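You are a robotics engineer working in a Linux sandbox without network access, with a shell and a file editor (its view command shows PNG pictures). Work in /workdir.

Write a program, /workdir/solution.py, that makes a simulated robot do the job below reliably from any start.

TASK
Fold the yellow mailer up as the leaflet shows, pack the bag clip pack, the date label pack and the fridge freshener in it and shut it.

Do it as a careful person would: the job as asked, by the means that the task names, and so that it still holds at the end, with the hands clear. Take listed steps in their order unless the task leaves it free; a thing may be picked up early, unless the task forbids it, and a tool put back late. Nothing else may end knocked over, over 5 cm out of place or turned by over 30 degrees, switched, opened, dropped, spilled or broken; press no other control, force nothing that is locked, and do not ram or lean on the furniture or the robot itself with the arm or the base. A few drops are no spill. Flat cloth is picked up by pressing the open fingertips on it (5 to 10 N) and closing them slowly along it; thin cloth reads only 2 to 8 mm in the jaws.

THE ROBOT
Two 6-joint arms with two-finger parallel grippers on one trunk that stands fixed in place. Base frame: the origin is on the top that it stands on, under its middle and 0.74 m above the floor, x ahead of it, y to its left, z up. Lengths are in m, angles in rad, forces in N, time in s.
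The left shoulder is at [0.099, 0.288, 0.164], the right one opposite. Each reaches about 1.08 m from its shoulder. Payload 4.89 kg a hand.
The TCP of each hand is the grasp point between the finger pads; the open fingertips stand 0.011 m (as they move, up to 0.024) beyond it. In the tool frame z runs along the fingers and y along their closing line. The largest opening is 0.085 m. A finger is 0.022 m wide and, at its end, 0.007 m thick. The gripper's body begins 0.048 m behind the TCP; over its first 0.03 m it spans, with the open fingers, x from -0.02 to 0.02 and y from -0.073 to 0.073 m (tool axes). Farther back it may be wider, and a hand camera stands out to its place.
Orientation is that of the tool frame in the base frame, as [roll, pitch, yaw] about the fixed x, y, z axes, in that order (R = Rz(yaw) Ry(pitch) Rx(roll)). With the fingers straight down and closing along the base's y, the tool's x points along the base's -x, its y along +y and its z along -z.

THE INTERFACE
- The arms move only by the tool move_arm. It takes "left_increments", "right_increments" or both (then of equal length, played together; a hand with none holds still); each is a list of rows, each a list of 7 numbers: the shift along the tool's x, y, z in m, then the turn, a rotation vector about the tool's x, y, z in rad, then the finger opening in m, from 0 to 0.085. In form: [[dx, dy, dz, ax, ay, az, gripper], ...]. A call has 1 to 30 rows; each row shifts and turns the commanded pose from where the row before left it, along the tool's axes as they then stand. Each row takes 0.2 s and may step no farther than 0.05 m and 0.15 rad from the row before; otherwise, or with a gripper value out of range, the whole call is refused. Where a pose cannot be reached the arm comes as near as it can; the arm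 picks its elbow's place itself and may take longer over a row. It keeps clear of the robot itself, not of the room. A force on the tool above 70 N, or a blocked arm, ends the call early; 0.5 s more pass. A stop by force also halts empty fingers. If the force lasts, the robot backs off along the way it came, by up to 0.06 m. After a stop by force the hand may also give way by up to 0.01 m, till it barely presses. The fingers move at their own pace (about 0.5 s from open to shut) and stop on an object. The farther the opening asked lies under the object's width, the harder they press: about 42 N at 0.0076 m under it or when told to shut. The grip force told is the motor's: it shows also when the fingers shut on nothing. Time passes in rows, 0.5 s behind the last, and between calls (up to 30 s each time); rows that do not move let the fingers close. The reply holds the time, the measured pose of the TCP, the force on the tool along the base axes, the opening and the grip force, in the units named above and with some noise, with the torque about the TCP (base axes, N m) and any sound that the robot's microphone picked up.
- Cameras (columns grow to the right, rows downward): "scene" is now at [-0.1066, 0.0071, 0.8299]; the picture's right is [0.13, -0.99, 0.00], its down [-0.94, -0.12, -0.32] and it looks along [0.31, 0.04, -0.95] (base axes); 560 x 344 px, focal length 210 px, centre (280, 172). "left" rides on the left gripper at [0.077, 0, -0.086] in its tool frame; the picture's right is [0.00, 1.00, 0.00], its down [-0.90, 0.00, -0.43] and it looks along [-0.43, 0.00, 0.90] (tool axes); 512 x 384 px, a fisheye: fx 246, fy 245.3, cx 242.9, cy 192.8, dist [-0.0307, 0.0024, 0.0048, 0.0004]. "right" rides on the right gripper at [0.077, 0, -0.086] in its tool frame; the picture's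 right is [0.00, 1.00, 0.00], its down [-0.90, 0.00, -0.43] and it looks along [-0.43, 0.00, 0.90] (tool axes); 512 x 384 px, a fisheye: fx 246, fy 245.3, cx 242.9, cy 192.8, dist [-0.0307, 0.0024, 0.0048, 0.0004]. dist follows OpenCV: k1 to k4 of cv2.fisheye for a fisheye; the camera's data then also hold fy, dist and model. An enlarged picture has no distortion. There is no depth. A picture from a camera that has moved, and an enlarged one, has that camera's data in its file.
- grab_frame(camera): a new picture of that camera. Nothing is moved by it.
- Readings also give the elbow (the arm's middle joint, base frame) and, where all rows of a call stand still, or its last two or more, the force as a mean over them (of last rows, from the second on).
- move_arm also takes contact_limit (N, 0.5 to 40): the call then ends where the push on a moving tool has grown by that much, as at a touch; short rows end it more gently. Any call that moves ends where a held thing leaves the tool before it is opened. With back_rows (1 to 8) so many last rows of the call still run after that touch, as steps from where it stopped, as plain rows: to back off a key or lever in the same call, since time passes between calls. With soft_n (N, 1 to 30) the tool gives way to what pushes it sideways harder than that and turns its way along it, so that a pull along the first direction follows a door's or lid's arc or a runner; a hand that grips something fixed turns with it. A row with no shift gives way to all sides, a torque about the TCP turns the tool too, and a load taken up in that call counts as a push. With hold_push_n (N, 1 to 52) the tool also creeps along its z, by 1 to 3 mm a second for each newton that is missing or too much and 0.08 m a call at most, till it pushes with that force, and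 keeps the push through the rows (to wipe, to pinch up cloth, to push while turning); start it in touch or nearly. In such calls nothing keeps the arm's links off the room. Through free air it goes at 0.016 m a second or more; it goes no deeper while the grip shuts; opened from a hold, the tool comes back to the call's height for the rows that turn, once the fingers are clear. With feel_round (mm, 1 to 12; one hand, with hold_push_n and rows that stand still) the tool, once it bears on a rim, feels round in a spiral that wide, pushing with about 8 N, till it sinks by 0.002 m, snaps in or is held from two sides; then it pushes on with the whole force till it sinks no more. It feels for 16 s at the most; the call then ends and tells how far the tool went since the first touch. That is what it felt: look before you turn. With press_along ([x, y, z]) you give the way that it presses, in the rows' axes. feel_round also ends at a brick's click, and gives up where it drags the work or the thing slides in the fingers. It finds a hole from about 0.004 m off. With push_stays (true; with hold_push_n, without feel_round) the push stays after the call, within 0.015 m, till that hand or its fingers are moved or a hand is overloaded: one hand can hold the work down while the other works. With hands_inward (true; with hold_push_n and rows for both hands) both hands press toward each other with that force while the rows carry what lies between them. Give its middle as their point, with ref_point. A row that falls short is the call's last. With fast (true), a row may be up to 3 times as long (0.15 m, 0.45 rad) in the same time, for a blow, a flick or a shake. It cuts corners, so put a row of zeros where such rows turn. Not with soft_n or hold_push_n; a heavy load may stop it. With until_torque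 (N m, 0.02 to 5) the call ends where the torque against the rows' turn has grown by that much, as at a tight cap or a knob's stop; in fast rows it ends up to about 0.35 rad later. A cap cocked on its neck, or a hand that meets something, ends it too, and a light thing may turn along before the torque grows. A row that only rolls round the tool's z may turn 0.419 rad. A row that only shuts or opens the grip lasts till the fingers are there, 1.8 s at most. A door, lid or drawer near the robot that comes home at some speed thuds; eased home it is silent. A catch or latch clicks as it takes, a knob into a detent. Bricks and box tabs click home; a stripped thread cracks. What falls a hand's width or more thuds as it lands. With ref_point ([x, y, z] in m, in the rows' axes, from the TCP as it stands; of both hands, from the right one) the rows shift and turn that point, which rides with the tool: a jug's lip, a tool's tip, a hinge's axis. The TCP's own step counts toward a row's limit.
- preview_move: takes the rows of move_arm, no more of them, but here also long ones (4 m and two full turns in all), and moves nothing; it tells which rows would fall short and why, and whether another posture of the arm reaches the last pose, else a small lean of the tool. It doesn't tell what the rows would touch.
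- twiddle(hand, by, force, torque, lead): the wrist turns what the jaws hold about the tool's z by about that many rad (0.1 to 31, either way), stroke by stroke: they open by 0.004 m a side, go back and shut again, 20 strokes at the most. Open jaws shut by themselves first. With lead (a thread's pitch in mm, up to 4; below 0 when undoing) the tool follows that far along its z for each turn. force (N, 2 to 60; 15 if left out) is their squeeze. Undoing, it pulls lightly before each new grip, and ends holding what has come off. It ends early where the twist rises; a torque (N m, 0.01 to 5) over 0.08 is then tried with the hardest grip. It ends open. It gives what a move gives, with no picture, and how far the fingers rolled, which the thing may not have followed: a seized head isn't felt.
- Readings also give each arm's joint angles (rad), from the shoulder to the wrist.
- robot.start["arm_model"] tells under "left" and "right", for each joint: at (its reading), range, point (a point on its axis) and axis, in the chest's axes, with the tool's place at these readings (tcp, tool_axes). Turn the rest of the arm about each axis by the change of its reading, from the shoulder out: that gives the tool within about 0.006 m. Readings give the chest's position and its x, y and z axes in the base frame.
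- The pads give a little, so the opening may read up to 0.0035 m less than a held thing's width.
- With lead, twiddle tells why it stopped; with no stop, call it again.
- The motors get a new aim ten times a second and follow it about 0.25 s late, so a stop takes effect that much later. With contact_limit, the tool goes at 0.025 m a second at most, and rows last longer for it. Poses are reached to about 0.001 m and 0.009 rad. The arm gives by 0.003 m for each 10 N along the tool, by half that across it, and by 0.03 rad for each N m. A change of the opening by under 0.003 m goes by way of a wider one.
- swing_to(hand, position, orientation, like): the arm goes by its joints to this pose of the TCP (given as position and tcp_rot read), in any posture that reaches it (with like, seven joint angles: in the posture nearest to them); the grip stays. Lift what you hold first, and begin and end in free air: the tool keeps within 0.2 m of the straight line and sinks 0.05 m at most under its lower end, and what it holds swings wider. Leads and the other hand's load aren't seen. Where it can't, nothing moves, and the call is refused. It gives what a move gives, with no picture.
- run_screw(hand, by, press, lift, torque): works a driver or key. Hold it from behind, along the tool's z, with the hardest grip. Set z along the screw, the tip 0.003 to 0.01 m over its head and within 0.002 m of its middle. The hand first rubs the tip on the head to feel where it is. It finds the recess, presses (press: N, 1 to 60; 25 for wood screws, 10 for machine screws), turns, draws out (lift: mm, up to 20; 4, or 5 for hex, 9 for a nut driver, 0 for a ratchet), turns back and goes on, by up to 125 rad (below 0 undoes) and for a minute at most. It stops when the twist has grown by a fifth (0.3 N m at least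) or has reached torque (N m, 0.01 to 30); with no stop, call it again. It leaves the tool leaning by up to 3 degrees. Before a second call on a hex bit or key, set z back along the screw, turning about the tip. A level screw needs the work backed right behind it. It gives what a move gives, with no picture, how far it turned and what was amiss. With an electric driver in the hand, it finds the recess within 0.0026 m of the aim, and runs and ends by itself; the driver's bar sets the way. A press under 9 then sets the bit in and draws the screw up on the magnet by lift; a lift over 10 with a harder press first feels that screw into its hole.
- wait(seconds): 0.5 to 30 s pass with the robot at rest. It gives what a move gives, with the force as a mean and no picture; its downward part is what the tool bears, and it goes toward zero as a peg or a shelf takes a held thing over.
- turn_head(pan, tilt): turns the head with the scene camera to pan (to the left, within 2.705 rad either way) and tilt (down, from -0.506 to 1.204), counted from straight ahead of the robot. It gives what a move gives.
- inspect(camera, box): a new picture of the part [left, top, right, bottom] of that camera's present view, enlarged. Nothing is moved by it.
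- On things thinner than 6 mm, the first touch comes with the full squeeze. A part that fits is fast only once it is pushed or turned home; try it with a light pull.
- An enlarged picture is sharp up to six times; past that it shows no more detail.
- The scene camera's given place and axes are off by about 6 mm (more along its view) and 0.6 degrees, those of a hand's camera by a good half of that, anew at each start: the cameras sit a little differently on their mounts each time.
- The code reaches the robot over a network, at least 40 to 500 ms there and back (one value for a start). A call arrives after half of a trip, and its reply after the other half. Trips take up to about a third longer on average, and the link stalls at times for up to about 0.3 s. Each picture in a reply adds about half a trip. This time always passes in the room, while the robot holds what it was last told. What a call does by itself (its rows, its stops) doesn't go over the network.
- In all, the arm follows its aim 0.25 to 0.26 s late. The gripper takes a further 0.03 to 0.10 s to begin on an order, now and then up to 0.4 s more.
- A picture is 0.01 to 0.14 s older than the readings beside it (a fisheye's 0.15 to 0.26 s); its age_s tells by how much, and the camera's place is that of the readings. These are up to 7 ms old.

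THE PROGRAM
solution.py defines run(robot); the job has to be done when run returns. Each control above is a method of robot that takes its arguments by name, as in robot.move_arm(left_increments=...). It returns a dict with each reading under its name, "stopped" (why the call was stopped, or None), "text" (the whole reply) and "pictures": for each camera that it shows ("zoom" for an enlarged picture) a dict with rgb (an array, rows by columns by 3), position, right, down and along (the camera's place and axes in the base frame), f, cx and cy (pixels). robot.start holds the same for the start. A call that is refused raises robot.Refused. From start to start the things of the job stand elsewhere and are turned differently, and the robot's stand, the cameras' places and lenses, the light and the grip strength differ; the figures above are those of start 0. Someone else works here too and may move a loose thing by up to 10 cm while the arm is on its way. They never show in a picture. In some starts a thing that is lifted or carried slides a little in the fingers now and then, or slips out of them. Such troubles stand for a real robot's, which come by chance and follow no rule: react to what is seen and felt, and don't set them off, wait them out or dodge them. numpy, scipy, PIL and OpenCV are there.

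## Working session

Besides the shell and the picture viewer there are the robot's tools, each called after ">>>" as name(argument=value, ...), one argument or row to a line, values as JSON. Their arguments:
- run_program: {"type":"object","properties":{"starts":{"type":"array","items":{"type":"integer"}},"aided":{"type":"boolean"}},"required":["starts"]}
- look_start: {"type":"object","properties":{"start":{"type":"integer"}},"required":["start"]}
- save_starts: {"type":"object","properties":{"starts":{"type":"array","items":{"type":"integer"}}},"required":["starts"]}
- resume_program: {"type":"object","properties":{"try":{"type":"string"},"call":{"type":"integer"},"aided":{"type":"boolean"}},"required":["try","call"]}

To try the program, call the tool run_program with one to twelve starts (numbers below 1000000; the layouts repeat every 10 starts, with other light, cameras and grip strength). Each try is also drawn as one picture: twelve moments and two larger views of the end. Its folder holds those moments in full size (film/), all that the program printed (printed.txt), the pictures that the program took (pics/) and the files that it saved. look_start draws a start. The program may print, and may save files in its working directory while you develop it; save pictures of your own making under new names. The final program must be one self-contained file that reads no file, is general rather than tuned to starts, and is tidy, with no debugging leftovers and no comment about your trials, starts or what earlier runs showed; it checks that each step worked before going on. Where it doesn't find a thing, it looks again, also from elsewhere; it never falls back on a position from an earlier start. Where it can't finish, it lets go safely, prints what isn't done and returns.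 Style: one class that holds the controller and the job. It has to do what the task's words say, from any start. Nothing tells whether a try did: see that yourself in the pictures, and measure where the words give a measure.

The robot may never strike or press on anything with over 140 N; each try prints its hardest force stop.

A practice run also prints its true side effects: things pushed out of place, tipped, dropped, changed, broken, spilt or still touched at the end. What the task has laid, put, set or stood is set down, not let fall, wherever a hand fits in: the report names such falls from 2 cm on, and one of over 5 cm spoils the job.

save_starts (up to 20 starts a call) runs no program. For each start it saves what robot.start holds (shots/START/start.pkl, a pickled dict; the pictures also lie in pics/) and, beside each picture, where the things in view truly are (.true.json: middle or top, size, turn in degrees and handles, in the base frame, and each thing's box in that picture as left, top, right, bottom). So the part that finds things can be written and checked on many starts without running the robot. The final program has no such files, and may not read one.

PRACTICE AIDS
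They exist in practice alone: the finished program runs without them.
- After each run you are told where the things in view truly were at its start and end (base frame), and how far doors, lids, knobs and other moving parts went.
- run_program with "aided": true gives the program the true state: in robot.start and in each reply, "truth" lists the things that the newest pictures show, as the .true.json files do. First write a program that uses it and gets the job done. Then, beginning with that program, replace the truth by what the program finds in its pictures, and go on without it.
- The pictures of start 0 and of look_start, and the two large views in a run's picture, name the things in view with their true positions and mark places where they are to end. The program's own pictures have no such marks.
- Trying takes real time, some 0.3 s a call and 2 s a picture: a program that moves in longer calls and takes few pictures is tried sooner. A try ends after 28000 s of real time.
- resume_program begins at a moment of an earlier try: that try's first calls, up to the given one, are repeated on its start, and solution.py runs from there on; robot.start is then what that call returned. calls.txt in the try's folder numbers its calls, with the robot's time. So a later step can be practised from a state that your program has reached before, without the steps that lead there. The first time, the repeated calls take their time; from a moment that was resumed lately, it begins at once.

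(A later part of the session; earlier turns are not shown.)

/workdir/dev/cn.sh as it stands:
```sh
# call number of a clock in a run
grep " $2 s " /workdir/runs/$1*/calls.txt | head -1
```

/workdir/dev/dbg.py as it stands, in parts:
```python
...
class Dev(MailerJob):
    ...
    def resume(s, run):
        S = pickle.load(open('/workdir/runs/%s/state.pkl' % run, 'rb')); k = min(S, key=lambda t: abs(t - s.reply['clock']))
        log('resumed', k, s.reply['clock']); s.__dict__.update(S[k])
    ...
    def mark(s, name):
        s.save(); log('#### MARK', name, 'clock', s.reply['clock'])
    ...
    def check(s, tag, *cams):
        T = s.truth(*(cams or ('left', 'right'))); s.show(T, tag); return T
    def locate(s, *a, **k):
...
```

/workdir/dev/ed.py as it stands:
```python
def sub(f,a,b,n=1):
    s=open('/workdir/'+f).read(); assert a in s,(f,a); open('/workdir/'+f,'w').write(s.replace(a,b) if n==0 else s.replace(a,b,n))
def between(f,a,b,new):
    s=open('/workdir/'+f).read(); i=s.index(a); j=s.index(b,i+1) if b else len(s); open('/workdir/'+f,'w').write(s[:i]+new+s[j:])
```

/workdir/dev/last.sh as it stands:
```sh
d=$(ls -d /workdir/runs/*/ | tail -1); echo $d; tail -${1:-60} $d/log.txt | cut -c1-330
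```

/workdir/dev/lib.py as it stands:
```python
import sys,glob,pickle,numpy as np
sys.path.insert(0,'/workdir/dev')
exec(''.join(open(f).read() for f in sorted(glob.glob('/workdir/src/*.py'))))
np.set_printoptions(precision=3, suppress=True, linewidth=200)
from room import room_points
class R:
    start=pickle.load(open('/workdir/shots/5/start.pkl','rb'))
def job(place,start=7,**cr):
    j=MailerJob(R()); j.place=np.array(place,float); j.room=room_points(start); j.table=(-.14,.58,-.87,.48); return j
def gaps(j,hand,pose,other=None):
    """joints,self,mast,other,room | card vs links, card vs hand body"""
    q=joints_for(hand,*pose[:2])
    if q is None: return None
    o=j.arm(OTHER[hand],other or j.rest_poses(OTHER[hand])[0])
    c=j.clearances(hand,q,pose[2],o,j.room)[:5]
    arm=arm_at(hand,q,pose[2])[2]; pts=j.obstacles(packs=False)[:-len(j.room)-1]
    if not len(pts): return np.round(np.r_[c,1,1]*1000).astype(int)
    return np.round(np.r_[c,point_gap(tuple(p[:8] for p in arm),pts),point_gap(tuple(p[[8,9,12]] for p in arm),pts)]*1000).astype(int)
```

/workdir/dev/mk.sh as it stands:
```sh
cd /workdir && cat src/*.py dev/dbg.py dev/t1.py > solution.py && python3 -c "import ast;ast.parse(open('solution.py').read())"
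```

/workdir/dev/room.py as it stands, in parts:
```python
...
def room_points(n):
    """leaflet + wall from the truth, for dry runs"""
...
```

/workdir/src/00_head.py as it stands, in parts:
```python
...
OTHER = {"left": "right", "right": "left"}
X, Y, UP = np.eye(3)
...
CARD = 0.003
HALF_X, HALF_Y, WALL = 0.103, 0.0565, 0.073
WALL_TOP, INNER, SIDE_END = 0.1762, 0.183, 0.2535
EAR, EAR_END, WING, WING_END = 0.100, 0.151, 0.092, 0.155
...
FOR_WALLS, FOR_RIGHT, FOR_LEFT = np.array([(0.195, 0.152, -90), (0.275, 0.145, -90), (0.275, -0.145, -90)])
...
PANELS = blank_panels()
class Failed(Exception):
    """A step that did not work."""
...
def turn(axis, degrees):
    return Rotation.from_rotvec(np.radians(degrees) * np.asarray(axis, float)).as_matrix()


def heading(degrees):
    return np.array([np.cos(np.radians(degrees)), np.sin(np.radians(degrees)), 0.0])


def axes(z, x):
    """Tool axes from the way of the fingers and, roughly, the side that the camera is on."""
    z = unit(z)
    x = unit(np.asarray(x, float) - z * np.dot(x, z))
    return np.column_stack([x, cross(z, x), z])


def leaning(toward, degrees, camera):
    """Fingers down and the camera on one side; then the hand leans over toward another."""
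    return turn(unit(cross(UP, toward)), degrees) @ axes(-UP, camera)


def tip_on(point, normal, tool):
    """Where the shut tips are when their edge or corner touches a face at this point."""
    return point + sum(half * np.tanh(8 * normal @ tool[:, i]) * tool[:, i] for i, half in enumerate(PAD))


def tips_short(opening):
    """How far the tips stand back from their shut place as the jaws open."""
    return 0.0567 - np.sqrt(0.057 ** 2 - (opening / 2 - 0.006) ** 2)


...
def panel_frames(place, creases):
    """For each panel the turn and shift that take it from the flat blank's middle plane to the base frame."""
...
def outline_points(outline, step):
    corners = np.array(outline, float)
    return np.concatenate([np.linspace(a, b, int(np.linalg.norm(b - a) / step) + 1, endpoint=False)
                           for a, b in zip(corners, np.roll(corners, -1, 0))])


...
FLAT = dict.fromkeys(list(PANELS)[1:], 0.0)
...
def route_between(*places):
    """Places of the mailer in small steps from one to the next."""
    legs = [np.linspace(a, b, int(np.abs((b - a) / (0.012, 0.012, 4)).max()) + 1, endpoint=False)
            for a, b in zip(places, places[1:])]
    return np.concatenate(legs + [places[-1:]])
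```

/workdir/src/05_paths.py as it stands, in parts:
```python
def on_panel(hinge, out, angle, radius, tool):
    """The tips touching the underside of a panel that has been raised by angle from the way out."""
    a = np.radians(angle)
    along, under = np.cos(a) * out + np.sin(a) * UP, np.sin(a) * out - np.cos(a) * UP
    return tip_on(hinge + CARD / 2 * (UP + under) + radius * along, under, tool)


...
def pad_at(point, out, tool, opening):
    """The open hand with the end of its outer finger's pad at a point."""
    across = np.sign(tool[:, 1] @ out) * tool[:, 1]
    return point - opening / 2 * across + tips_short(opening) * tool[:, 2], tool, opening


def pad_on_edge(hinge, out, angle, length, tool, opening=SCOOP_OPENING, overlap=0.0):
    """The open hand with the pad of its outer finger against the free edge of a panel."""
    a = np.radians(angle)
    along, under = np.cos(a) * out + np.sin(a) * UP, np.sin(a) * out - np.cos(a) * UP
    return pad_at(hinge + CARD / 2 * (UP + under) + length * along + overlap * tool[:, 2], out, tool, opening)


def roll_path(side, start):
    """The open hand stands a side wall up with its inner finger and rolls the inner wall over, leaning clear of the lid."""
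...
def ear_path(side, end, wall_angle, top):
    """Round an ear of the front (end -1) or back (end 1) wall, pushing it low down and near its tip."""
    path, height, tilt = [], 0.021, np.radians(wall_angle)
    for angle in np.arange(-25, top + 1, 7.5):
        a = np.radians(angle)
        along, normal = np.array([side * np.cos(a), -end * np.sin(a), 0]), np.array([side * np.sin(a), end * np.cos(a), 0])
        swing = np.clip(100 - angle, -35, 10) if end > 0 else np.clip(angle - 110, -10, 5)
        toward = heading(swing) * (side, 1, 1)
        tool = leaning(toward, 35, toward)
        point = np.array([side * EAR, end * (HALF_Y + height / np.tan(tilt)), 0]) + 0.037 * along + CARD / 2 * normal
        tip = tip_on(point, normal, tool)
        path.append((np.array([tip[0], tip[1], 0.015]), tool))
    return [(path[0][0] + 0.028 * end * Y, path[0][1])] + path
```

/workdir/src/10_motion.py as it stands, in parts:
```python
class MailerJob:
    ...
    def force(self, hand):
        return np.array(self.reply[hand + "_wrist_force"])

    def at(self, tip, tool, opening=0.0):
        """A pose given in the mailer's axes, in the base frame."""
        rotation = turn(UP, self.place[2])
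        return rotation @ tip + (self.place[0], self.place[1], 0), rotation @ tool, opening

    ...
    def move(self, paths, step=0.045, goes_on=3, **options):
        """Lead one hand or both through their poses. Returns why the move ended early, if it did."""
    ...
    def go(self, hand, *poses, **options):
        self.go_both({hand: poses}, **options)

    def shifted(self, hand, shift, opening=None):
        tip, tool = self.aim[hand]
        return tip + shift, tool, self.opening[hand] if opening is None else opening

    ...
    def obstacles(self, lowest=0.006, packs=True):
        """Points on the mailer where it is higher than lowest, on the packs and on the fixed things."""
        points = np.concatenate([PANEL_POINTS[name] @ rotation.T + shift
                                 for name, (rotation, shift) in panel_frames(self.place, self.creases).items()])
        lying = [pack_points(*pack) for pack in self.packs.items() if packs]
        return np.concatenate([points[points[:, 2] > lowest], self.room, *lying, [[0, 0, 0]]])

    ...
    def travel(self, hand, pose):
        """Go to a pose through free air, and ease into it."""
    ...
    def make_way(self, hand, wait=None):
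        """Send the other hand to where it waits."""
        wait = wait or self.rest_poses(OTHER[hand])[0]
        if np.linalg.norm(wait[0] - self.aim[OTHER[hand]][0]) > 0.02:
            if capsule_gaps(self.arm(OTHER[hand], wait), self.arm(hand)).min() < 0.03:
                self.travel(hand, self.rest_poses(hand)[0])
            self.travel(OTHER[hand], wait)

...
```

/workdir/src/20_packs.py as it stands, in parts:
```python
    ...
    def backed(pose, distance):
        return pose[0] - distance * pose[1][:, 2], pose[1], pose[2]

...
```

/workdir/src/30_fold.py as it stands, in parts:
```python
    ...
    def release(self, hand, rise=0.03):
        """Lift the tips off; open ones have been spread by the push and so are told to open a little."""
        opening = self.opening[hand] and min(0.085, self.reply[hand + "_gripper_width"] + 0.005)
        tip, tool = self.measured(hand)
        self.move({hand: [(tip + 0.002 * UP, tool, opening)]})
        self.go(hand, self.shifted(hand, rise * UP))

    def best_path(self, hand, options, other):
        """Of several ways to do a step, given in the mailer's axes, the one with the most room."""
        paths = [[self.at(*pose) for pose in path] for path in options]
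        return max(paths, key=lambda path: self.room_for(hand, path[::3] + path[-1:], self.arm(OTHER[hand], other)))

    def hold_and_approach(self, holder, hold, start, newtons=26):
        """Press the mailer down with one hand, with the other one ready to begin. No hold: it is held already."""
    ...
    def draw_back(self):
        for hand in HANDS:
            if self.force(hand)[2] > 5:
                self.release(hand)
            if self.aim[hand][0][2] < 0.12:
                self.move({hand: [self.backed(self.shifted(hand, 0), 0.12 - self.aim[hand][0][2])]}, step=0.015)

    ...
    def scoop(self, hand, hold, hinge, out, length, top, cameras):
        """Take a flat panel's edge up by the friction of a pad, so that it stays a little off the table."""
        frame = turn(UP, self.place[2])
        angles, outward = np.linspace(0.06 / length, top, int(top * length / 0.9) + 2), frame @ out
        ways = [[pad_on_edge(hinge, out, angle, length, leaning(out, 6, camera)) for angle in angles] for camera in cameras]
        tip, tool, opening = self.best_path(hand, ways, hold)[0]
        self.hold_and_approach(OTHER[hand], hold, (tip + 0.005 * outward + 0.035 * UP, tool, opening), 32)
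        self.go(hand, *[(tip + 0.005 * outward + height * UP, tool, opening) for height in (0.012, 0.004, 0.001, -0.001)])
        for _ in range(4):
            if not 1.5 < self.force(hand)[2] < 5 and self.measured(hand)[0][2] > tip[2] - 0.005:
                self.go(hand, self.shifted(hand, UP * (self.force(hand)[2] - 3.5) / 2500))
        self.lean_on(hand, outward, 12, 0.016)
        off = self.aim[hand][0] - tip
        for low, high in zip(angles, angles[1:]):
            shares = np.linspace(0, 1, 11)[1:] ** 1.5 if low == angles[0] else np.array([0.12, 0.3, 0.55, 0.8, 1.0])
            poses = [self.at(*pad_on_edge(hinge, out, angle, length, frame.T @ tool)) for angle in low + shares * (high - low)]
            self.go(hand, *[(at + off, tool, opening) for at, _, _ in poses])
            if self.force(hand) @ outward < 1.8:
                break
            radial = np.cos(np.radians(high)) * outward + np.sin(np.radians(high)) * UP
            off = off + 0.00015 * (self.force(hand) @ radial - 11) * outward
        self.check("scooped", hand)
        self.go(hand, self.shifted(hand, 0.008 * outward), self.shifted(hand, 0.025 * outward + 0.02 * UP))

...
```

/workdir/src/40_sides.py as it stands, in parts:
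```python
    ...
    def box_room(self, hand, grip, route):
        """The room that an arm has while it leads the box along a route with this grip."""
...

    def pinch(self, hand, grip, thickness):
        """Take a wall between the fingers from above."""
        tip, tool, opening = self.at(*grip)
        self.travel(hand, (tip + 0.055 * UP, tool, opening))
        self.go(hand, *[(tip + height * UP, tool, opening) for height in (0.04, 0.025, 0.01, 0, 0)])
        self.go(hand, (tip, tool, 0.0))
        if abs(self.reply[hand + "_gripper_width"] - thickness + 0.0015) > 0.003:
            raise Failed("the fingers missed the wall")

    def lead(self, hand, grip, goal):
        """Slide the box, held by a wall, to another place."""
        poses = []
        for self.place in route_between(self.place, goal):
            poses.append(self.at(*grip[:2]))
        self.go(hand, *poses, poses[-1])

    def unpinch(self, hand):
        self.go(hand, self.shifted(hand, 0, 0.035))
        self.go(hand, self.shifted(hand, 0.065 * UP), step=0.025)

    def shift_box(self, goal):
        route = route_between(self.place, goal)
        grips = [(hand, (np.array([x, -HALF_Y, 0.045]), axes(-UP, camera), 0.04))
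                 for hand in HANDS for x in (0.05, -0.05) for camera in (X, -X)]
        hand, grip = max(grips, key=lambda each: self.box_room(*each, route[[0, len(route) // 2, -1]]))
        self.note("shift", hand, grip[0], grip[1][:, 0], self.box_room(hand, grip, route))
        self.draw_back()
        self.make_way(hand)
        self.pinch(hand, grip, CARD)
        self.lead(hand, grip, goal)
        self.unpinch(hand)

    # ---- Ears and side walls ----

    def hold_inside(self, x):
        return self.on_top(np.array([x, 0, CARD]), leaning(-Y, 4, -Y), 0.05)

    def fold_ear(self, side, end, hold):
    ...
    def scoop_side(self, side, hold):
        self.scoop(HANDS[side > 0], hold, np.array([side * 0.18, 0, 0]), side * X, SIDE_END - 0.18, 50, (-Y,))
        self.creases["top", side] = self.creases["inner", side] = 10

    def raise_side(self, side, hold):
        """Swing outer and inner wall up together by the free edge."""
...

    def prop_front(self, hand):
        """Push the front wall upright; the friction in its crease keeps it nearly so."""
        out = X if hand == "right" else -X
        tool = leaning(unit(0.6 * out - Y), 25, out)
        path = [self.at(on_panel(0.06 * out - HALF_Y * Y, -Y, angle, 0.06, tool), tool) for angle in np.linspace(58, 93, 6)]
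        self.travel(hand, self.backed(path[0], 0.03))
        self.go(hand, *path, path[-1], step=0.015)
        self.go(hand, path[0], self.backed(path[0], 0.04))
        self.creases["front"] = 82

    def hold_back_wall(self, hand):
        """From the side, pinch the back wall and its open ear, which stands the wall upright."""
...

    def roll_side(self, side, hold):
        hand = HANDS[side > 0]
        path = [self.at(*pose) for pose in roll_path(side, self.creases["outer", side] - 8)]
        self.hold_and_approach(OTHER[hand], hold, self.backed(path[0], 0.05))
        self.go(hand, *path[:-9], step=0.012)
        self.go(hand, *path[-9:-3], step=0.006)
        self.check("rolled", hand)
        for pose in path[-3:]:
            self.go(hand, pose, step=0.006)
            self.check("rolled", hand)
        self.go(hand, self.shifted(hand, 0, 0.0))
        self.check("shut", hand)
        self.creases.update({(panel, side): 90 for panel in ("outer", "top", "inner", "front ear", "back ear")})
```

```bash
cd /workdir
cat > dev/t1.py <<'E'


def main(j):
    j.resume('047_start5'); hand = 'right'
    j.hold_back_wall('left'); j.check('b2'); j.mark('b2')
    tool = leaning(-Y, 18, -Y)
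    j.go(hand, j.at(np.array([0.086, 0, 0.042]), tool, 0.042), j.at(np.array([0.093, 0, 0.036]), tool, 0.036), step=0.006); j.check('roll', hand)
    j.go(hand, j.shifted(hand, 0, 0.0)); j.check('shut', hand)
    j.go(hand, j.at(np.array([0.0995, 0, 0.036]), tool, 0.0)); j.check('shut', hand); j.mark('shut')
    j.go(hand, j.at(np.array([0.0995, 0, 0.036]), tool, 0.014)); j.check('eased', hand)
    for z in (0.024, 0.018, 0.014, 0.011, 0.008, 0.005, 0.002):
        j.move({hand: [j.at(np.array([0.0995, 0.004, z]), tool, 0.014)]}, step=0.004); j.check('down', hand)
        if j.force(hand)[2] > 48: break
    j.go(hand, j.shifted(hand, 0, 0.0)); j.check('shut', hand)
    j.robot.inspect(camera='right', box=[150, 90, 350, 240])
E
sh dev/mk.sh
```

```text
(no output)
```

>>> resume_program(
  try="047_start5",
  call=194,
  aided=true,
)

```text
start 5: the program ran to its end; ended at 439 s after 33 calls; force stops 0; side effects: kit box back is still touched; kit box left dust is still touched; kit box left back ear is still touched; kit box right side is still touched; kit box right roll is still touched; kit box right inner is still touched; picture: runs/054_start5/film.png
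truly, at the start (base frame, m): yellow mailer middle [0.193, -0.019, 0.002], turned -72.0 degrees; bag clip pack middle [0.088, 0.272, 0.009], turned -177.0 degrees; yellow mailer inside top [0.197, -0.018, 0.003], turned -72.0 degrees; date label pack middle [0.251, 0.233, 0.008], turned -133.0 degrees; fridge freshener middle [0.109, -0.266, 0.009], turned -61.0 degrees; yellow mailer right lid wing middle [0.405, -0.077, 0.002], turned to 0.0 degrees (shut 90.0, open 0.0); yellow mailer tuck flap middle [0.453, 0.063, 0.002], turned to -0.0 degrees (shut 90.0, open 0.0); yellow mailer lid middle [0.369, 0.037, 0.002], turned to -0.0 degrees (shut 90.0, open 0.0); yellow mailer right back ear middle [0.318, -0.111, 0.002], turned to 0.0 degrees (shut 90.0, open 0.0); yellow mailer back wall middle [0.282, 0.009, 0.002], turned to -0.0 degrees (shut 90.0, open 0.0); yellow mailer left lid wing middle [0.333, 0.15, 0.002], turned to 0.0 degrees (shut 90.0, open 0.0); yellow mailer right wall top middle [0.248, -0.19, 0.002], turned to 0.0 degrees (shut 90.0, open 0.0); yellow mailer right outer wall middle [0.236, -0.152, 0.002], turned to -0.0 degrees (shut 90.0, open 0.0); yellow mailer right inner wall middle [0.26, -0.228, 0.002], turned to 0.0 degrees (shut 90.0, open 0.0); mailer leaflet middle [0.427, -0.448, 0.133], turned -101.0 degrees; yellow mailer left back ear middle [0.243, 0.128, 0.002], turned to 0.0 degrees (shut 90.0, open 0.0)
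truly, at the end (base frame, m): yellow mailer middle [0.276, 0.152, 0.002], turned -88.0 degrees; bag clip pack middle [-0.035, 0.237, 0.009], turned -176.0 degrees; yellow mailer inside top [0.28, 0.152, 0.003], turned -88.0 degrees; date label pack middle [-0.015, -0.114, 0.008], turned -135.0 degrees; fridge freshener middle [0.109, -0.266, 0.009], turned -61.0 degrees; yellow mailer right outer wall middle [0.279, 0.049, 0.038], turned to 90.0 degrees (shut 90.0, open 0.0); yellow mailer right inner wall middle [0.279, 0.055, 0.04], turned to 99.0 degrees (shut 90.0, open 0.0); yellow mailer left back ear middle [0.329, 0.279, 0.037], turned to 0.2 degrees (shut 90.0, open 0.0); yellow mailer right front ear middle [0.244, 0.051, 0.039], turned to 89.6 degrees (shut 90.0, open 0.0); yellow mailer right back ear middle [0.311, 0.053, 0.037], turned to 89.6 degrees (shut 90.0, open 0.0); yellow mailer right wall top middle [0.279, 0.052, 0.075], turned to 81.4 degrees (shut 90.0, open 0.0); yellow mailer left outer wall middle [0.272, 0.292, 0.002], turned to 0.1 degrees (shut 90.0, open 0.0); yellow mailer left lid wing middle [0.34, 0.272, 0.129], turned to -15.3 degrees (shut 90.0, open 0.0); yellow mailer left wall top middle [0.271, 0.332, 0.002], turned to 0.0 degrees (shut 90.0, open 0.0); yellow mailer back wall middle [0.333, 0.154, 0.038], turned to 89.3 degrees (shut 90.0, open 0.0); yellow mailer right lid wing middle [0.321, 0.042, 0.13], turned to 44.5 degrees (shut 90.0, open 0.0)
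truly, parts that move: yellow mailer right lid wing turns from 90 (shut) to 0 (open) degrees: 0 at the start, 0 to 68.2 on the way, 44.5 at the end; yellow mailer tuck flap turns from 90 (shut) to 0 (open) degrees: -0 at the start, -0 to 1 on the way, 1 at the end; yellow mailer lid turns from 90 (shut) to 0 (open) degrees: -0 at the start, -0 to 15.2 on the way, 15.2 at the end; yellow mailer right back ear turns from 90 (shut) to 0 (open) degrees: 0 at the start, 0 to 90.1 on the way, 89.6 at the end; yellow mailer back wall turns from 90 (shut) to 0 (open) degrees: -0 at the start, -0 to 89.3 on the way, 89.3 at the end; yellow mailer left lid wing turns from 90 (shut) to 0 (open) degrees: 0 at the start, -19.5 to 0.1 on the way, -15.3 at the end; yellow mailer right wall top turns from 90 (shut) to 0 (open) degrees: 0 at the start, 0 to 81.4 on the way, 81.4 at the end; yellow mailer right outer wall turns from 90 (shut) to 0 (open) degrees: -0 at the start, -0 to 90.4 on the way, 90 at the end
```

```bash
cd /workdir && sh dev/last.sh 60
```

```text
/workdir/runs/054_start5/
resumed 399.6 399.6
407.5 travel l [-158   74   74] e [ 2.2  3.2 -3. ] F [ 0 -1  0] w65.5  
409.4 hold_back_wall l [-91  69  27] e [ 0.2 -1.5 -0.6] F [ 0  0 -1] w65.5  
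410.5 hold_back_wall l [-91  57  28] e [-0.2  0.6  0.1] F [0 1 1] w41.1  
412.1 hold_back_wall l [-90  56  29] e [ 0.7 -0.   1.1] F [ 4 -1  8] w3.5/20N H[-2  1  2] 
413.2 hold_back_wall l [-90  57  29] e [0.8 0.1 3.1] F [ 1 -1  9] w3.5/20N H[-3  1  2] 
  TRUTH b2 M[-4.  0.  2.]/-89.0/t0 Rinn=112 Rtop=13 Rout=85 Rfe=88 Rbe=89 Rwin=44 Lwin=-20 back=89
#### MARK b2 clock 413.2
   (left-the-tool stop, going on)
417.3 main r [91  1 38] e [-2.2  1.3  2. ] F [-2  1  2] w36.6 H[2 1 1] 
417.3 main r [91  1 38] e [-2.2  1.3  2. ] F [-2  1  2] w36.6 H[2 1 1] 
  TRUTH roll M[-3.  0.  2.]/-88.0/t0 Rinn=136 Rtop=15 Rout=90 Rfe=90 Rbe=90 Rwin=63 Lwin=-15 back=88
419.1 main r [92  1 37] e [-0.6  0.9  1. ] F [ 0 -1  1] w18.4/24N H[2 1 2] 
  TRUTH shut M[-4.  0.  2.]/-88.0/t0 Rinn=130 Rtop=37 Rout=90 Rfe=90 Rbe=90 Rwin=68 Lwin=-15 back=88
420.8 main r [97  0 37] e [-2.1  0.4  0.9] F [-10   2   2] w12.1/25N H[ 7 -1  3] 
  TRUTH shut M[-1.  0.  2.]/-88.0/t0 Rtop=51 Rinn=125 Rout=90 Rfe=90 Rbe=90 Rwin=64 Lwin=-15 back=88
#### MARK shut clock 420.8
423.9 main r [97  0 36] e [-2.9  0.3  0.2] F [-3  0 -1] w14.1 H[ 3 -1  1] 
  TRUTH eased M[-3.  0.  2.]/-88.0/t0 Rtop=57 Rinn=118 Rout=90 Rfe=90 Rbe=90 Rwin=59 Lwin=-15 back=89
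426.2 main r [99  3 24] e [-0.9 -1.2  0.4] F [-2  0  0] w14.1 H[ 3  0 -1] 
  TRUTH down M[-3.  1.  2.]/-88.0/t0 Rinn=119 Rout=90 Rfe=90 Rtop=59 Rbe=90 Lwin=-14 Rwin=57 back=89
428.1 main r [99  3 17] e [-0.1 -0.8 -1.2] F [-1  0  0] w14.1 H[2 0 0] 
  TRUTH down M[-3.  1.  2.]/-88.0/t0 Rout=90 Rinn=119 Rfe=90 Rtop=60 Rbe=90 Lwin=-14 Rwin=56 back=89
429.7 main r [99  4 14] e [-0.1 -0.   0.2] F [-2  0  0] w14.1  
  TRUTH down M[-3.  1.  2.]/-88.0/t0 Rout=90 Rinn=119 Rfe=90 Rbe=90 Rtop=60 Lwin=-14 Rwin=56 back=89
431.3 main r [99  4 13] e [-0.3 -0.1  1.9] F [ 1 -1  6] w13.9  
  TRUTH down M[-3.  1.  2.]/-88.0/t0 Rout=90 Rinn=118 Rfe=90 Rbe=90 Rtop=62 Lwin=-14 Rwin=55 back=89
433.0 main r [98  4 12] e [-1.1 -0.1  3.6] F [-1 -1 10] w13.9  
  TRUTH down M[-3.  1.  2.]/-88.0/t0 Rout=90 Rinn=105 Rfe=90 Rbe=90 Rtop=74 Lwin=-15 back=89 Rwin=44
434.7 main r [99  4 11] e [-0.7 -0.1  5.8] F [ 0  0 13] w13.9   heard: click, click
  TRUTH down M[-3.  1.  2.]/-88.0/t0 Rout=90 Rinn=100 Rfe=90 Rbe=90 Rtop=80 Lwin=-15 back=89 Rwin=44
436.4 main r [99  4 11] e [-0.8 -0.2  8.6] F [-1 -2 19] w13.9  
  TRUTH down M[-3.  1.  2.]/-88.0/t0 Rout=90 Rinn=100 Rfe=90 Rbe=90 Rtop=81 Lwin=-15 back=89 Rwin=44
438.2 main r [97  4 10] e [-2.3 -0.3  8.4] F [-5 -3 17] w9.4/25N H[ 3  2 -2] 
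  TRUTH shut M[-3.  1.  2.]/-88.0/t0 Rout=90 Rinn=99 Rfe=90 Rbe=90 Rtop=81 Lwin=-15 back=89 Rwin=44
```

```bash
cd /workdir
cat dev/room.py; cd dev; cat > f9.py <<'E'
from lib import *
import itertools
def mn(g): return np.full(7,-999) if any(x is None for x in g) else np.min(g,0)
for s in (5,6,7,8):
    r=room_points(s); r=r[r[:,0]<.59]; print(s,[ (z, r[(abs(r[:,2]-z)<.03)&(r[:,1]>r[:,1].max()-.06)][:,:2].min(0), r[:,1].max().round(3)) for z in (.02,.12,.24)])
for st in [(.275,-.145),(.26,-.12),(.275,-.10),(.275,-.07),(.29,-.05),(.30,-.03),(.25,-.10)]:
  j=job((*st,-90)); j.room=np.concatenate([room_points(s) for s in (5,6,7,8)]); j.creases.update(front=85,back=87,lid=-15,flap=2)
  for k in ('outer','top','inner','front ear','back ear'): j.creases[k,1]=90
  j.creases['wing',1]=0
  pts=j.obstacles(packs=False)[:-len(j.room)-1]
  print(st,'card-room',cKDTree(j.room).query(pts)[0].min().round(3))
  for hx in (.055,.02):
    hold=j.hold_inside(hx); print('   hold',hx,gaps(j,'right',hold))
    print('     earB',mn([gaps(j,'left',j.at(*p),hold) for p in ear_path(-1,1,87,150)[::3]])[:5],'earF',mn([gaps(j,'left',j.at(*p),hold) for p in ear_path(-1,-1,87,150)[::3]])[:5],
      'scoop',gaps(j,'left',j.at(*pad_on_edge(np.array([-.18,0,0]),-X,0,.08,leaning(-X,6,-Y))),hold)[:5],'roll',mn([gaps(j,'left',j.at(*p),hold) for p in roll_path(-1,20)[::3]])[:5])
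E
python3 f9.py
```

```text
import json,numpy as np
from scipy.spatial.transform import Rotation
def room_points(n):
    """leaflet + wall from the truth, for dry runs"""
    L={5:(0.427,-0.448,-101),6:(0.469,-0.49,-102),7:(0.343,-0.623,-104),8:(0.444,-0.553,-101)}
    if n%10 not in L: return np.zeros((0,3))
    x,y,a=L[n%10]; R=Rotation.from_euler('z',a,degrees=True).as_matrix()
    P=[(u,v,z) for u in np.linspace(-.21,.21,12) for z in np.linspace(0.01,.265,8) for v in (-.0965+z*0.35,.0965-z*0.35)]
    W=[({7:0.60}.get(n%10,0.63),y,z) for y in np.arange(-0.5,0.6,0.05) for z in np.arange(0.05,0.7,0.05)]
    return np.concatenate([np.array(P)@R.T+(x,y,0),W])
5 [(0.02, array([ 0.368, -0.264]), np.float64(-0.224)), (0.12, array([ 0.406, -0.269]), np.float64(-0.224)), (0.24, array([ 0.444, -0.282]), np.float64(-0.224))]
6 [(0.02, array([ 0.414, -0.305]), np.float64(-0.265)), (0.12, array([ 0.451, -0.311]), np.float64(-0.265)), (0.24, array([ 0.489, -0.323]), np.float64(-0.265))]
7 [(0.02, array([ 0.294, -0.442]), np.float64(-0.397)), (0.12, array([ 0.331, -0.443]), np.float64(-0.397)), (0.24, array([ 0.369, -0.455]), np.float64(-0.397))]
8 [(0.02, array([ 0.385, -0.369]), np.float64(-0.329)), (0.12, array([ 0.423, -0.374]), np.float64(-0.329)), (0.24, array([ 0.461, -0.387]), np.float64(-0.329))]
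(0.275, -0.145) card-room 0.038
   hold 0.055 [ 26  24 182 339  88  68   2]
     earB [ 66  72 102  51 142] earF [ 22  22  23  70 195] scoop [ 65  73 132 141 279] roll [ 13   1  77   8 168]
   hold 0.02 [ 40  48 168 307  94  68  10]
     earB [ 66  72 102  21 142] earF [ 22  22  23  40 195] scoop [ 65  73 132 106 279] roll [ 13   1  77 -23 168]
(0.26, -0.12) card-room 0.058
   hold 0.055 [ 31  33 166 311 107  68   2]
     earB [ 50  69 112  51 155] earF [  5 -11  24  70 224] scoop [ 50  64 136 141 300] roll [ -3 -27  55   8 196]
   hold 0.02 [ 46  58 139 279 117  68  10]
     earB [ 50  69 112  21 155] earF [  5 -11  24  40 224] scoop [ 50  64 136 106 300] roll [ -3 -27  55 -23 196]
(0.275, -0.1) card-room 0.048
   hold 0.055 [ 44  54 160 298  98  68   2]
     earB [ 46  61 130  51 141] earF [ -2 -25  48  70 233] scoop [ 46  59 161 141 285] roll [ -7 -35  67   8 204]
   hold 0.02 [ 59  66 136 266 115  68  10]
     earB [ 46  61 130  21 141] earF [ -2 -25  48  40 233] scoop [ 46  59 161 106 285] roll [ -7 -35  67 -23 204]
(0.275, -0.07) card-room 0.061
   hold 0.055 [ 56  66 139 271 112  68   2]
     earB [ 31  39 138  51 140] earF [-19 -59  72  70 259] scoop [ 35  40 182 141 285] roll [-18 -57  69   8 230]
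   hold 0.02 [ 72  66 118 239 133  68  10]
     earB [ 31  39 138  21 140] earF [-19 -59  72  40 259] scoop [ 35  40 182 106 285] roll [-18 -57  69 -23 230]
(0.29, -0.05) card-room 0.053
   hold 0.055 [ 69  66 139 259 113  68   2]
     earB [ 26  30 157  51 126] earF [-27 -75  96  70 256] scoop [ 34  37 178 141 270] roll [-19 -59  89   8 242]
   hold 0.02 [ 85  66 122 229 125  68  10]
     earB [ 26  30 157  21 126] earF [-27 -75  96  40 256] scoop [ 34  37 178 106 270] roll [-19 -59  89 -23 242]
(0.3, -0.03) card-room 0.059
   hold 0.055 [ 81  66 137 246 118  68   2]
     earB [ 20  19 171  51 116] earF [-35 -88 118  70 246] scoop [ 31  33 176 141 261] roll [-20 -61 105   8 257]
   hold 0.02 [ 97  66 124 217 117  68  10]
     earB [ 20  19 171  21 116] earF [-35 -88 118  40 246] scoop [ 31  33 176 106 261] roll [-20 -61 105 -23 257]
(0.25, -0.1) card-room 0.071
   hold 0.055 [ 37  42 144 289 121  68   2]
     earB [ 38  47 109  51 166] earF [ -8 -38  34  70 246] scoop [ 38  45 144 141 310] roll [-14 -49  42   8 217]
   hold 0.02 [ 52  66 118 257 135  68  10]
     earB [ 38  47 109  21 166] earF [ -8 -38  34  40 246] scoop [ 38  45 144 106 310] roll [-14 -49  42 -23 217]
```

```bash
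cd /workdir && python3 - <<'E'
import sys; sys.path.insert(0,'dev')
from ed import *
between('src/05_paths.py','def roll_path','def ear_path','''def roll_path(side, start):
    """The open hand stands a side wall up with its inner finger and rolls the inner wall over, up to the ears."""
    out, path = side * X, []
    tool = leaning(out, 15, -Y)
    for angle in np.append(np.arange(start, 85, 10), 90):
        a = np.radians(angle)
        touch = HALF_X * out + 0.122 * (np.cos(a) * out + np.sin(a) * UP) + 0.013 * out
        path.append(pad_at(touch, -out, tool, 0.065))
    for angle in np.arange(15, 121, 15):
        a, lean = np.radians(angle), np.interp(angle, (100, 150), (15, 0))
        crease = HALF_X * out + (WALL + CARD / 2) * UP + (INNER - WALL_TOP) * (np.cos(a / 2) * UP - np.sin(a / 2) * out)
        face = np.cos(a) * out + np.sin(a) * UP
        touch = crease + 0.045 * (np.cos(a) * UP - np.sin(a) * out) + CARD / 2 * face
        touch += out * np.interp(angle, (15, 60, 90, 105), (0.012, 0.0075, 0.004, 0))
        apart = (HALF_X + 0.003 - touch @ out) / np.cos(np.radians(lean)) if angle > 90 else 0.065
        path.append(pad_at(touch, -out, turn(X, 18 * angle / 120) @ leaning(out, lean, -Y), apart))
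    return path


''')
E
cd dev; cat > f9.py <<'E'
from lib import *
import itertools
def mn(g): return np.full(7,-999) if any(x is None for x in g) else np.min(g,0)
for st in [(.275,-.145,-90),(.285,-.135,-90),(.285,-.145,-90),(.275,-.135,-83),(.275,-.135,-97)]:
  j=job(st); j.room=np.concatenate([room_points(s) for s in (5,6,7,8)]); j.creases.update(front=85,back=87,lid=-12,flap=2)
  for k in ('outer','top','inner','front ear','back ear'): j.creases[k,1]=90
  j.creases['wing',1]=0
  pts=j.obstacles(packs=False)[:-len(j.room)-1]
  print(st,'card-room',cKDTree(j.room).query(pts)[0].min().round(3))
  for lean,y in ((0,0),(0,.02),(6,.0),(10,-.01)):
    hold=j.at(np.array([.0995,y,.03]),turn(X,-lean)@axes(-UP,-Y),.009); print('   hold',lean,y,gaps(j,'right',hold))
  print('     earB',mn([gaps(j,'left',j.at(*p),hold) for p in ear_path(-1,1,87,150)[::3]])[:5],'earF',mn([gaps(j,'left',j.at(*p),hold) for p in ear_path(-1,-1,87,150)[::3]])[:5],
      'scoop',gaps(j,'left',j.at(*pad_on_edge(np.array([-.18,0,0]),-X,0,.08,leaning(-X,6,-Y))),hold)[:5],'roll',mn([gaps(j,'left',j.at(*p),hold) for p in roll_path(-1,20)[::3]])[:5],
      'press',gaps(j,'left',j.at(np.array([-.0995,0,.012]),leaning(-Y,18,-Y),.014),hold))
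E
python3 f9.py
```

```text
(0.275, -0.145, -90) card-room 0.038
   hold 0 0 [ 29  30 176 377  87  58  30]
   hold 0 0.02 [ 36  42 176 371  69  38  17]
   hold 6 0.0 [ 42  53 176 370  84  38  25]
   hold 10 -0.01 [ 47  61 176 369  86  34  26]
     earB [ 66  72 102 106 142] earF [ 22  22  23 128 195] scoop [ 65  73 132 193 279] roll [ 42  51  80  54 168] press [125  54  74  60 182  84  14]
(0.285, -0.135, -90) card-room 0.035
   hold 0 0 [ 35  41 176 377  80  58  30]
   hold 0 0.02 [ 42  52 176 371  62  38  17]
   hold 6 0.0 [ 48  63 176 371  77  38  25]
   hold 10 -0.01 [ 53  70 176 369  79  34  26]
     earB [ 65  73 112 106 131] earF [ 19  16  36 128 198] scoop [ 64  73 146 193 275] roll [ 42  51  86  54 170] press [121  55  81  60 182  84  14]
(0.285, -0.145, -90) card-room 0.029
   hold 0 0 [ 32  36 176 374  78  58  30]
   hold 0 0.02 [ 40  48 176 368  60  38  17]
   hold 6 0.0 [ 46  59 176 368  74  38  25]
   hold 10 -0.01 [ 50  67 176 366  76  34  26]
     earB [ 69  72 107 106 132] earF [ 24  26  32 128 190] scoop [ 68  73 141 193 275] roll [ 45  57  89  54 162] press [126  55  84  60 175  84  14]
(0.275, -0.135, -83) card-room 0.031
   hold 0 0 [ 36  42 176 376  77  58  30]
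   hold 0 0.02 [ 44  55 176 372  61  38  17]
   hold 6 0.0 [ 50  66 176 372  76  38  25]
   hold 10 -0.01 [ 55  69 176 370  77  34  26]
     earB [ 54  67  94 106 162] earF [ 17  14   2 128 207] scoop [ 52  68 108 193 296] roll [ 26  23  72  54 179] press [124  53  66  60 190  84  14]
(0.275, -0.135, -97) card-room 0.052
   hold 0 0 [ 28  29 177 374 101  58  30]
   hold 0 0.02 [ 34  39 176 377  82  38  17]
   hold 6 0.0 [ 39  49 176 376  97  38  25]
   hold 10 -0.01 [ 44  56 176 374  98  34  26]
     earB [ 68  77 123 106 115] earF [ 16  10  55 128 200] scoop [ 72  73 168 193 254] roll [ 54  62  87  54 172] press [117  56  80  60 187  84  14]
```

```bash
cd /workdir/dev && cat >> lib.py <<'E'
def hand_sd(pose,P):
    """approx signed distance (m) of points to gripper+camera; pose = shut-tip pose"""
    tip,tool,op=pose if len(pose)==3 else (*pose,0.0)
    L=(P-tip)@tool*1000; x,y,d=L[:,0],abs(L[:,1]),-L[:,2]; h=op*500; sh=tips_short(op)*1000 if op>.012 else 0
    dd=d-sh*np.clip((93-d)/50,0,1)
    yo=np.interp(dd,(0,6,7,48,93,105,125,300),(7.5,7.5,13,31,64,64,40,40))+h*np.interp(dd,(45,93,105),(1,.25,0))
    yi=np.where(d<75,np.interp(dd,(38,75),(h,max(4,.3*h))),-99)
    xo=np.interp(dd,(38,41,88,91),(11,19.5,19.5,37.5))
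    def box(*q):
        q=np.array(q); return np.linalg.norm(np.maximum(q,0),axis=0)+np.minimum(q.max(0),0)
    g=box(abs(x)-xo,y-yo,yi-y,-dd,d-300)
    c=box(abs(x-67)-32,y-18,112-d,d-150)
    return np.minimum(g,c)/1000
def dense(outline,step=.004):
    from matplotlib.path import Path
    o=np.array(outline); G=np.stack(np.meshgrid(np.arange(o[:,0].min(),o[:,0].max(),step*2),np.arange(o[:,1].min(),o[:,1].max(),step*2)),-1).reshape(-1,2)
    G=G[[cv2.pointPolygonTest((o*1000).astype(np.float32),tuple(map(float,g*1000)),False)>0 for g in G]]
    F=np.concatenate([outline_points(outline,step),G]); return np.c_[F,np.zeros(len(F))]
def dense(outline,step=.004):
    o=np.array(outline); G=np.stack(np.meshgrid(np.arange(o[:,0].min(),o[:,0].max(),step*2),np.arange(o[:,1].min(),o[:,1].max(),step*2)),-1).reshape(-1,2)
    G=G[[cv2.pointPolygonTest((o*1000).astype(np.float32),tuple(map(float,g*1000)),False)>0 for g in G]].reshape(-1,2)
    F=np.concatenate([outline_points(outline,step),G]); return np.c_[F,np.zeros(len(F))]
DENSE={n:dense(p[3]) for n,p in PANELS.items()}
def pts(cr,*names):
    F=panel_frames((0,0,0),{**FLAT,**cr}); return np.concatenate([DENSE[n]@F[n][0].T+F[n][1] for n in names or F])
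def sd(pose,cr,*names): return int(round(hand_sd(pose,pts(cr,*names)).min()*1000-1.5))
E
cat > f10.py <<'E'
from lib import *
def ear_path2(side, end, wall_angle, top, lean, sw):
    path, height, tilt = [], 0.021, np.radians(wall_angle)
    for angle in np.arange(-25, top + 1, 7.5):
        a = np.radians(angle)
        along, normal = np.array([side * np.cos(a), -end * np.sin(a), 0]), np.array([side * np.sin(a), end * np.cos(a), 0])
        toward = heading(np.interp(angle,*sw)) * (side, 1, 1)
        tool = leaning(toward, lean, toward)
        point = np.array([side * EAR, end * (HALF_Y + height / np.tan(tilt)), 0]) + 0.037 * along + CARD / 2 * normal
        tip = tip_on(point, normal, tool)
        path.append((np.array([tip[0], tip[1], 0.015]), tool))
    return path
for back,lid in ((68,15),(86,-15),(86,-30)):
  cr={'back':back,'lid':lid}
  for lean,sw in ((35,((90,135),(10,-35))),(45,((90,135),(10,-35))),(50,((90,135),(10,-35))),(45,((40,135),(10,-35))),(50,((20,110),(10,-35))),(45,((20,90),(10,-40)))):
    P=ear_path2(1,1,back,150,lean,sw); print(back,lid,lean,sw,[sd(p,cr,('wing',1),'lid') for p in P[::2]])
E
python3 f10.py
```

```text
68 15 35 ((90, 135), (10, -35)) [-6, 3, 9, 7, 2, -4, -11, -13, -3, 8, 17, 22]
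68 15 45 ((90, 135), (10, -35)) [13, 22, 31, 26, 20, 12, 5, -2, -3, 10, 23, 32]
68 15 50 ((90, 135), (10, -35)) [24, 38, 42, 41, 33, 22, 14, 6, 2, 13, 29, 38]
68 15 45 ((40, 135), (10, -35)) [13, 22, 31, 26, 20, 15, 14, 13, 14, 19, 29, 32]
68 15 50 ((20, 110), (10, -35)) [24, 38, 42, 41, 41, 42, 43, 47, 50, 52, 46, 38]
68 15 45 ((20, 90), (10, -40)) [13, 22, 31, 26, 31, 37, 47, 54, 57, 52, 43, 40]
86 -15 35 ((90, 135), (10, -35)) [-3, 5, 11, 9, 4, -2, -9, -16, -12, -1, 10, 15]
86 -15 45 ((90, 135), (10, -35)) [15, 24, 33, 29, 20, 15, 8, 1, -3, 2, 16, 24]
86 -15 50 ((90, 135), (10, -35)) [27, 37, 45, 41, 33, 23, 16, 9, 5, 9, 22, 31]
86 -15 45 ((40, 135), (10, -35)) [15, 24, 33, 29, 20, 17, 16, 14, 14, 15, 23, 24]
86 -15 50 ((20, 110), (10, -35)) [27, 37, 45, 41, 41, 41, 43, 43, 44, 43, 38, 31]
86 -15 45 ((20, 90), (10, -40)) [15, 24, 33, 29, 30, 37, 44, 48, 48, 42, 36, 32]
86 -30 35 ((90, 135), (10, -35)) [-8, 0, 7, 4, -1, -7, -14, -13, -4, 9, 22, 23]
86 -30 45 ((90, 135), (10, -35)) [10, 20, 28, 24, 18, 9, 3, -4, -2, 12, 29, 32]
86 -30 50 ((90, 135), (10, -35)) [23, 32, 40, 36, 30, 19, 11, 5, 1, 16, 35, 36]
86 -30 45 ((40, 135), (10, -35)) [10, 20, 28, 24, 18, 15, 13, 13, 18, 27, 35, 32]
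86 -30 50 ((20, 110), (10, -35)) [23, 32, 40, 36, 40, 42, 43, 45, 45, 46, 40, 36]
86 -30 45 ((20, 90), (10, -40)) [10, 20, 28, 24, 32, 41, 45, 50, 52, 45, 37, 35]
```

```bash
cd /workdir && python3 - <<'E'
import sys; sys.path.insert(0,'dev')
from ed import *
sub('src/05_paths.py','''        swing = np.clip(100 - angle, -35, 10) if end > 0 else np.clip(angle - 110, -10, 5)
        toward = heading(swing) * (side, 1, 1)
        tool = leaning(toward, 35, toward)
''','''        swing = np.interp(angle, (30, 125), (10, -35)) if end > 0 else np.clip(angle - 110, -10, 5)
        toward = heading(swing) * (side, 1, 1)
        tool = leaning(toward, 46 if end > 0 else 35, toward)
''')
between('src/40_sides.py','    def pinch(self','    def lead(self','''    def squeeze(self, hand, thickness):
        """Shut the fingers, all in one go so that they press with their whole force, on a wall this thick."""
        self.go(hand, self.shifted(hand, 0, 0.0))
        if not -0.0022 < self.reply[hand + "_gripper_width"] - thickness < 0.002:
            raise Failed("the fingers missed the wall")

    def pinch_front(self, hand, grip):
        """Take the front wall between the fingers from above, which stands it upright."""
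        tip, tool, _ = self.at(grip[0] - 0.012 * Y, grip[1])
        self.travel(hand, (tip + 0.055 * UP, tool, 0.05))
        self.go(hand, *[(tip + height * UP, tool, 0.05) for height in (0.04, 0.025, 0.01, 0)], self.at(*grip, 0.035))
        self.squeeze(hand, CARD)
        self.creases["front"] = 82

''')
between('src/40_sides.py','    def shift_box(self','    # ---- Ears','''    def shift_box(self, goal):
        route = route_between(self.place, goal)
        grips = [(hand, (np.array([x, -HALF_Y, 0.045]), axes(-UP, camera)))
                 for hand in HANDS for x in (0.05, -0.05) for camera in (X, -X)]
        hand, grip = max(grips, key=lambda each: self.box_room(*each, route[[0, len(route) // 2, -1]]))
        self.draw_back()
        self.make_way(hand)
        self.pinch_front(hand, grip)
        self.lead(hand, grip, goal)
        self.unpinch(hand)

''')
between('src/40_sides.py','    def prop_front(self',None,'''    def roll_side(self, side, hold):
        """Stand a side wall up and roll its inner wall over till it nearly meets the ears."""
        hand = HANDS[side > 0]
        path = [self.at(*pose) for pose in roll_path(side, self.creases["outer", side] - 10)]
        self.hold_and_approach(OTHER[hand], hold, self.backed(path[0], 0.05))
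        self.go(hand, *path[:-5], step=0.012)
        self.go(hand, *path[-5:], path[-1], step=0.006)
        self.check("rolled", hand)
        self.creases.update({("outer", side): 88, ("top", side): 16, ("inner", side): 108, ("front ear", side): 90, ("back ear", side): 90})

    def hold_back_wall(self, hand):
        """From the side, pinch the back wall and its open ear, which stands the wall upright."""
        out = X if hand == "right" else -X
        tip, tool = 0.091 * out + (0, HALF_Y, 0.028), leaning(out, 55, out)
        wide = self.at(tip + 0.014 * Y, tool, 0.065)
        self.travel(hand, self.backed(wide, 0.085))
        self.go(hand, wide, self.at(tip, tool, 0.04), step=0.02)
        self.squeeze(hand, CARD)
        self.creases["back"] = 88

    def side_grip(self, side, lean=-3, height=0.03):
        return np.array([side * 0.0995, 0, height]), turn(X, lean) @ axes(-UP, -Y)

    def lock_side(self, side):
        """Pinch the rolled wall flat, then slide down it till the palm presses its top and the tabs click home."""
        hand = HANDS[side > 0]
        tip, tool = self.side_grip(side, 18, 0.036)
        self.go(hand, self.at(tip - side * 0.0135 * X + 0.006 * UP, tool, 0.042), self.at(tip - side * 0.0065 * X, tool, 0.036), step=0.006)
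        self.go(hand, self.shifted(hand, 0, 0.0))
        self.go(hand, self.at(tip, tool))
        self.check("shut", hand)
        self.go(hand, self.at(tip, tool, 0.014))
        self.go(hand, self.at(*self.side_grip(side, 18, 0.014), 0.014), step=0.006)
        for _ in range(5):
            self.go(hand, *[self.shifted(hand, -0.0035 * UP)] * 2)
            if self.force(hand)[2] > 25:
                break
        self.check("pressed", hand)
        self.go(hand, self.at(tip, tool, 0.014), step=0.008)
        self.squeeze(hand, 0.0098)
        self.creases.update({(panel, side): 90 for panel in ("outer", "top", "inner")})

    def bend_lid_back(self, hand):
        """Bend the lid back a little, out of the way of the hands."""
        hinge, tool = np.array([-0.05, HALF_Y, WALL]), leaning(-Y, 40, -X)
        path = [self.at(on_panel(hinge, -Y, angle, 0.085, tool), tool) for angle in (55, 70, 85, 100, 115, 130, 140, 140)]
        self.travel(hand, path[0])
        self.go(hand, *path[1:], step=0.02)
        self.check("lid back", hand)
        self.go(hand, *path[-3:1:-1])
        self.creases["lid"] = -15

    def fold_sides(self):
        hold = self.hold_inside(-0.055)
        self.fold_ear(1, 1, hold)
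        self.fold_ear(1, -1, None)
        self.scoop_side(1, None)
        self.raise_side(1, None)
        self.roll_side(1, None)
        self.mark("rolled")
        self.release("left", 0.1)
        self.pinch_front("left", (np.array([-0.04, -HALF_Y, 0.045]), axes(-UP, -X)))
        self.unpinch("left")
        self.check("front")
        self.hold_back_wall("left")
        self.mark("b2")
        self.lock_side(1)
        self.mark("locked")
        self.second_side()

    def second_side(self):
        self.go("left", self.shifted("left", 0, 0.04))
        self.go("left", self.backed(self.shifted("left", 0), 0.085))
        self.locate()
        self.bend_lid_back("left")
        self.make_way("right")
        self.go("right", self.shifted("right", 0, 0.016))
        self.go("right", self.at(*self.side_grip(1), 0.016))
        self.squeeze("right", 0.0098)
        self.lead("right", self.side_grip(1), FOR_LEFT)
        self.go("right", self.shifted("right", -0.003 * UP))
        self.locate()
        self.mark("at left")
        self.fold_ear(-1, 1, None)
        self.fold_ear(-1, -1, None)
        self.locate()
        self.mark("left ears")
        self.scoop_side(-1, None)
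        self.locate()
        self.mark("left scooped")
        self.raise_side(-1, None)
        self.locate()
        self.mark("left raised")
        self.roll_side(-1, None)
        self.lock_side(-1)
        self.mark("left locked")
''')
sub('src/40_sides.py','''        ways = [''','''        ways = [''') if 0 else None
sub('src/30_fold.py','''        tip, tool, opening = self.best_path(hand, ways, hold)[0]''','''        tip, tool, opening = self.best_path(hand, ways, hold)[0]''')
E
cat > dev/t1.py <<'E'


def main(j):
    j.resume('041_start5'); j.locate()
    j.fold_sides()
E
sh dev/mk.sh; sh dev/cn.sh 041 289.1; sh dev/cn.sh 041 288;grep -n " 28[789]\.\| 29[01]\." runs/041_start5/calls.txt; cd dev; cat > f9.py <<'E'
from lib import *
def mn(g): return np.full(7,-999) if any(x is None for x in g) else np.min(g,0)
for st,side,h in [(FOR_RIGHT,1,'right'),(FOR_LEFT,-1,'left')]:
  j=job(st); j.room=np.concatenate([room_points(s) for s in (5,6,7,8)]); j.creases.update(front=85,back=87,lid=-12,flap=2)
  hold=j.hold_inside(-.055) if side>0 else j.at(*j.side_grip(1))
  P=[j.at(*p) for p in ear_path(side,1,70 if side>0 else 87,150)]
  print('earB',mn([gaps(j,h,p,hold) for p in P+[j.backed(P[0],.04),j.backed(P[12],.09)]])[:5])
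j=job(FOR_RIGHT); j.creases.update(front=85,back=87,lid=15,flap=2); w=j.at(*j.side_grip(1,18,.036))
hinge, tool = np.array([-0.05, HALF_Y, WALL]), leaning(-Y, 40, -X)
for a in (55,85,115,140):
  j.creases['lid']=min(15,90-a); p=(on_panel(hinge, -Y, a, 0.085, tool), tool); print(a,p[0],gaps(j,'left',j.at(*p),w),sd(p,j.creases))
print(gaps(j,'left',j.at(np.array([-0.04, -HALF_Y-.012, 0.045]), axes(-UP, -X),.05),w))
E
python3 f9.py
```

```text
138 289.1 s move_arm
137:137 287.6 s move_arm
138:138 289.1 s move_arm
139:139 289.4 s grab_frame
140:140 290.0 s grab_frame
141:141 290.6 s grab_frame
earB [ 26  24 103  61  -4]
earB [ 23  19  99 121 133]
55 [-0.05   0.001  0.138] [ 12  -1 173  62 319 113  25] 37
85 [-0.05   0.042  0.154] [ 22  17 200  62 278 107  16] 9
115 [-0.05   0.085  0.147] [ 27  27 191  64 234 133  61] 8
140 [-0.05   0.121  0.13 ] [ 31  34 186  68 199 133  82] 7
[ 34  40 168  37 319 127  45]
```

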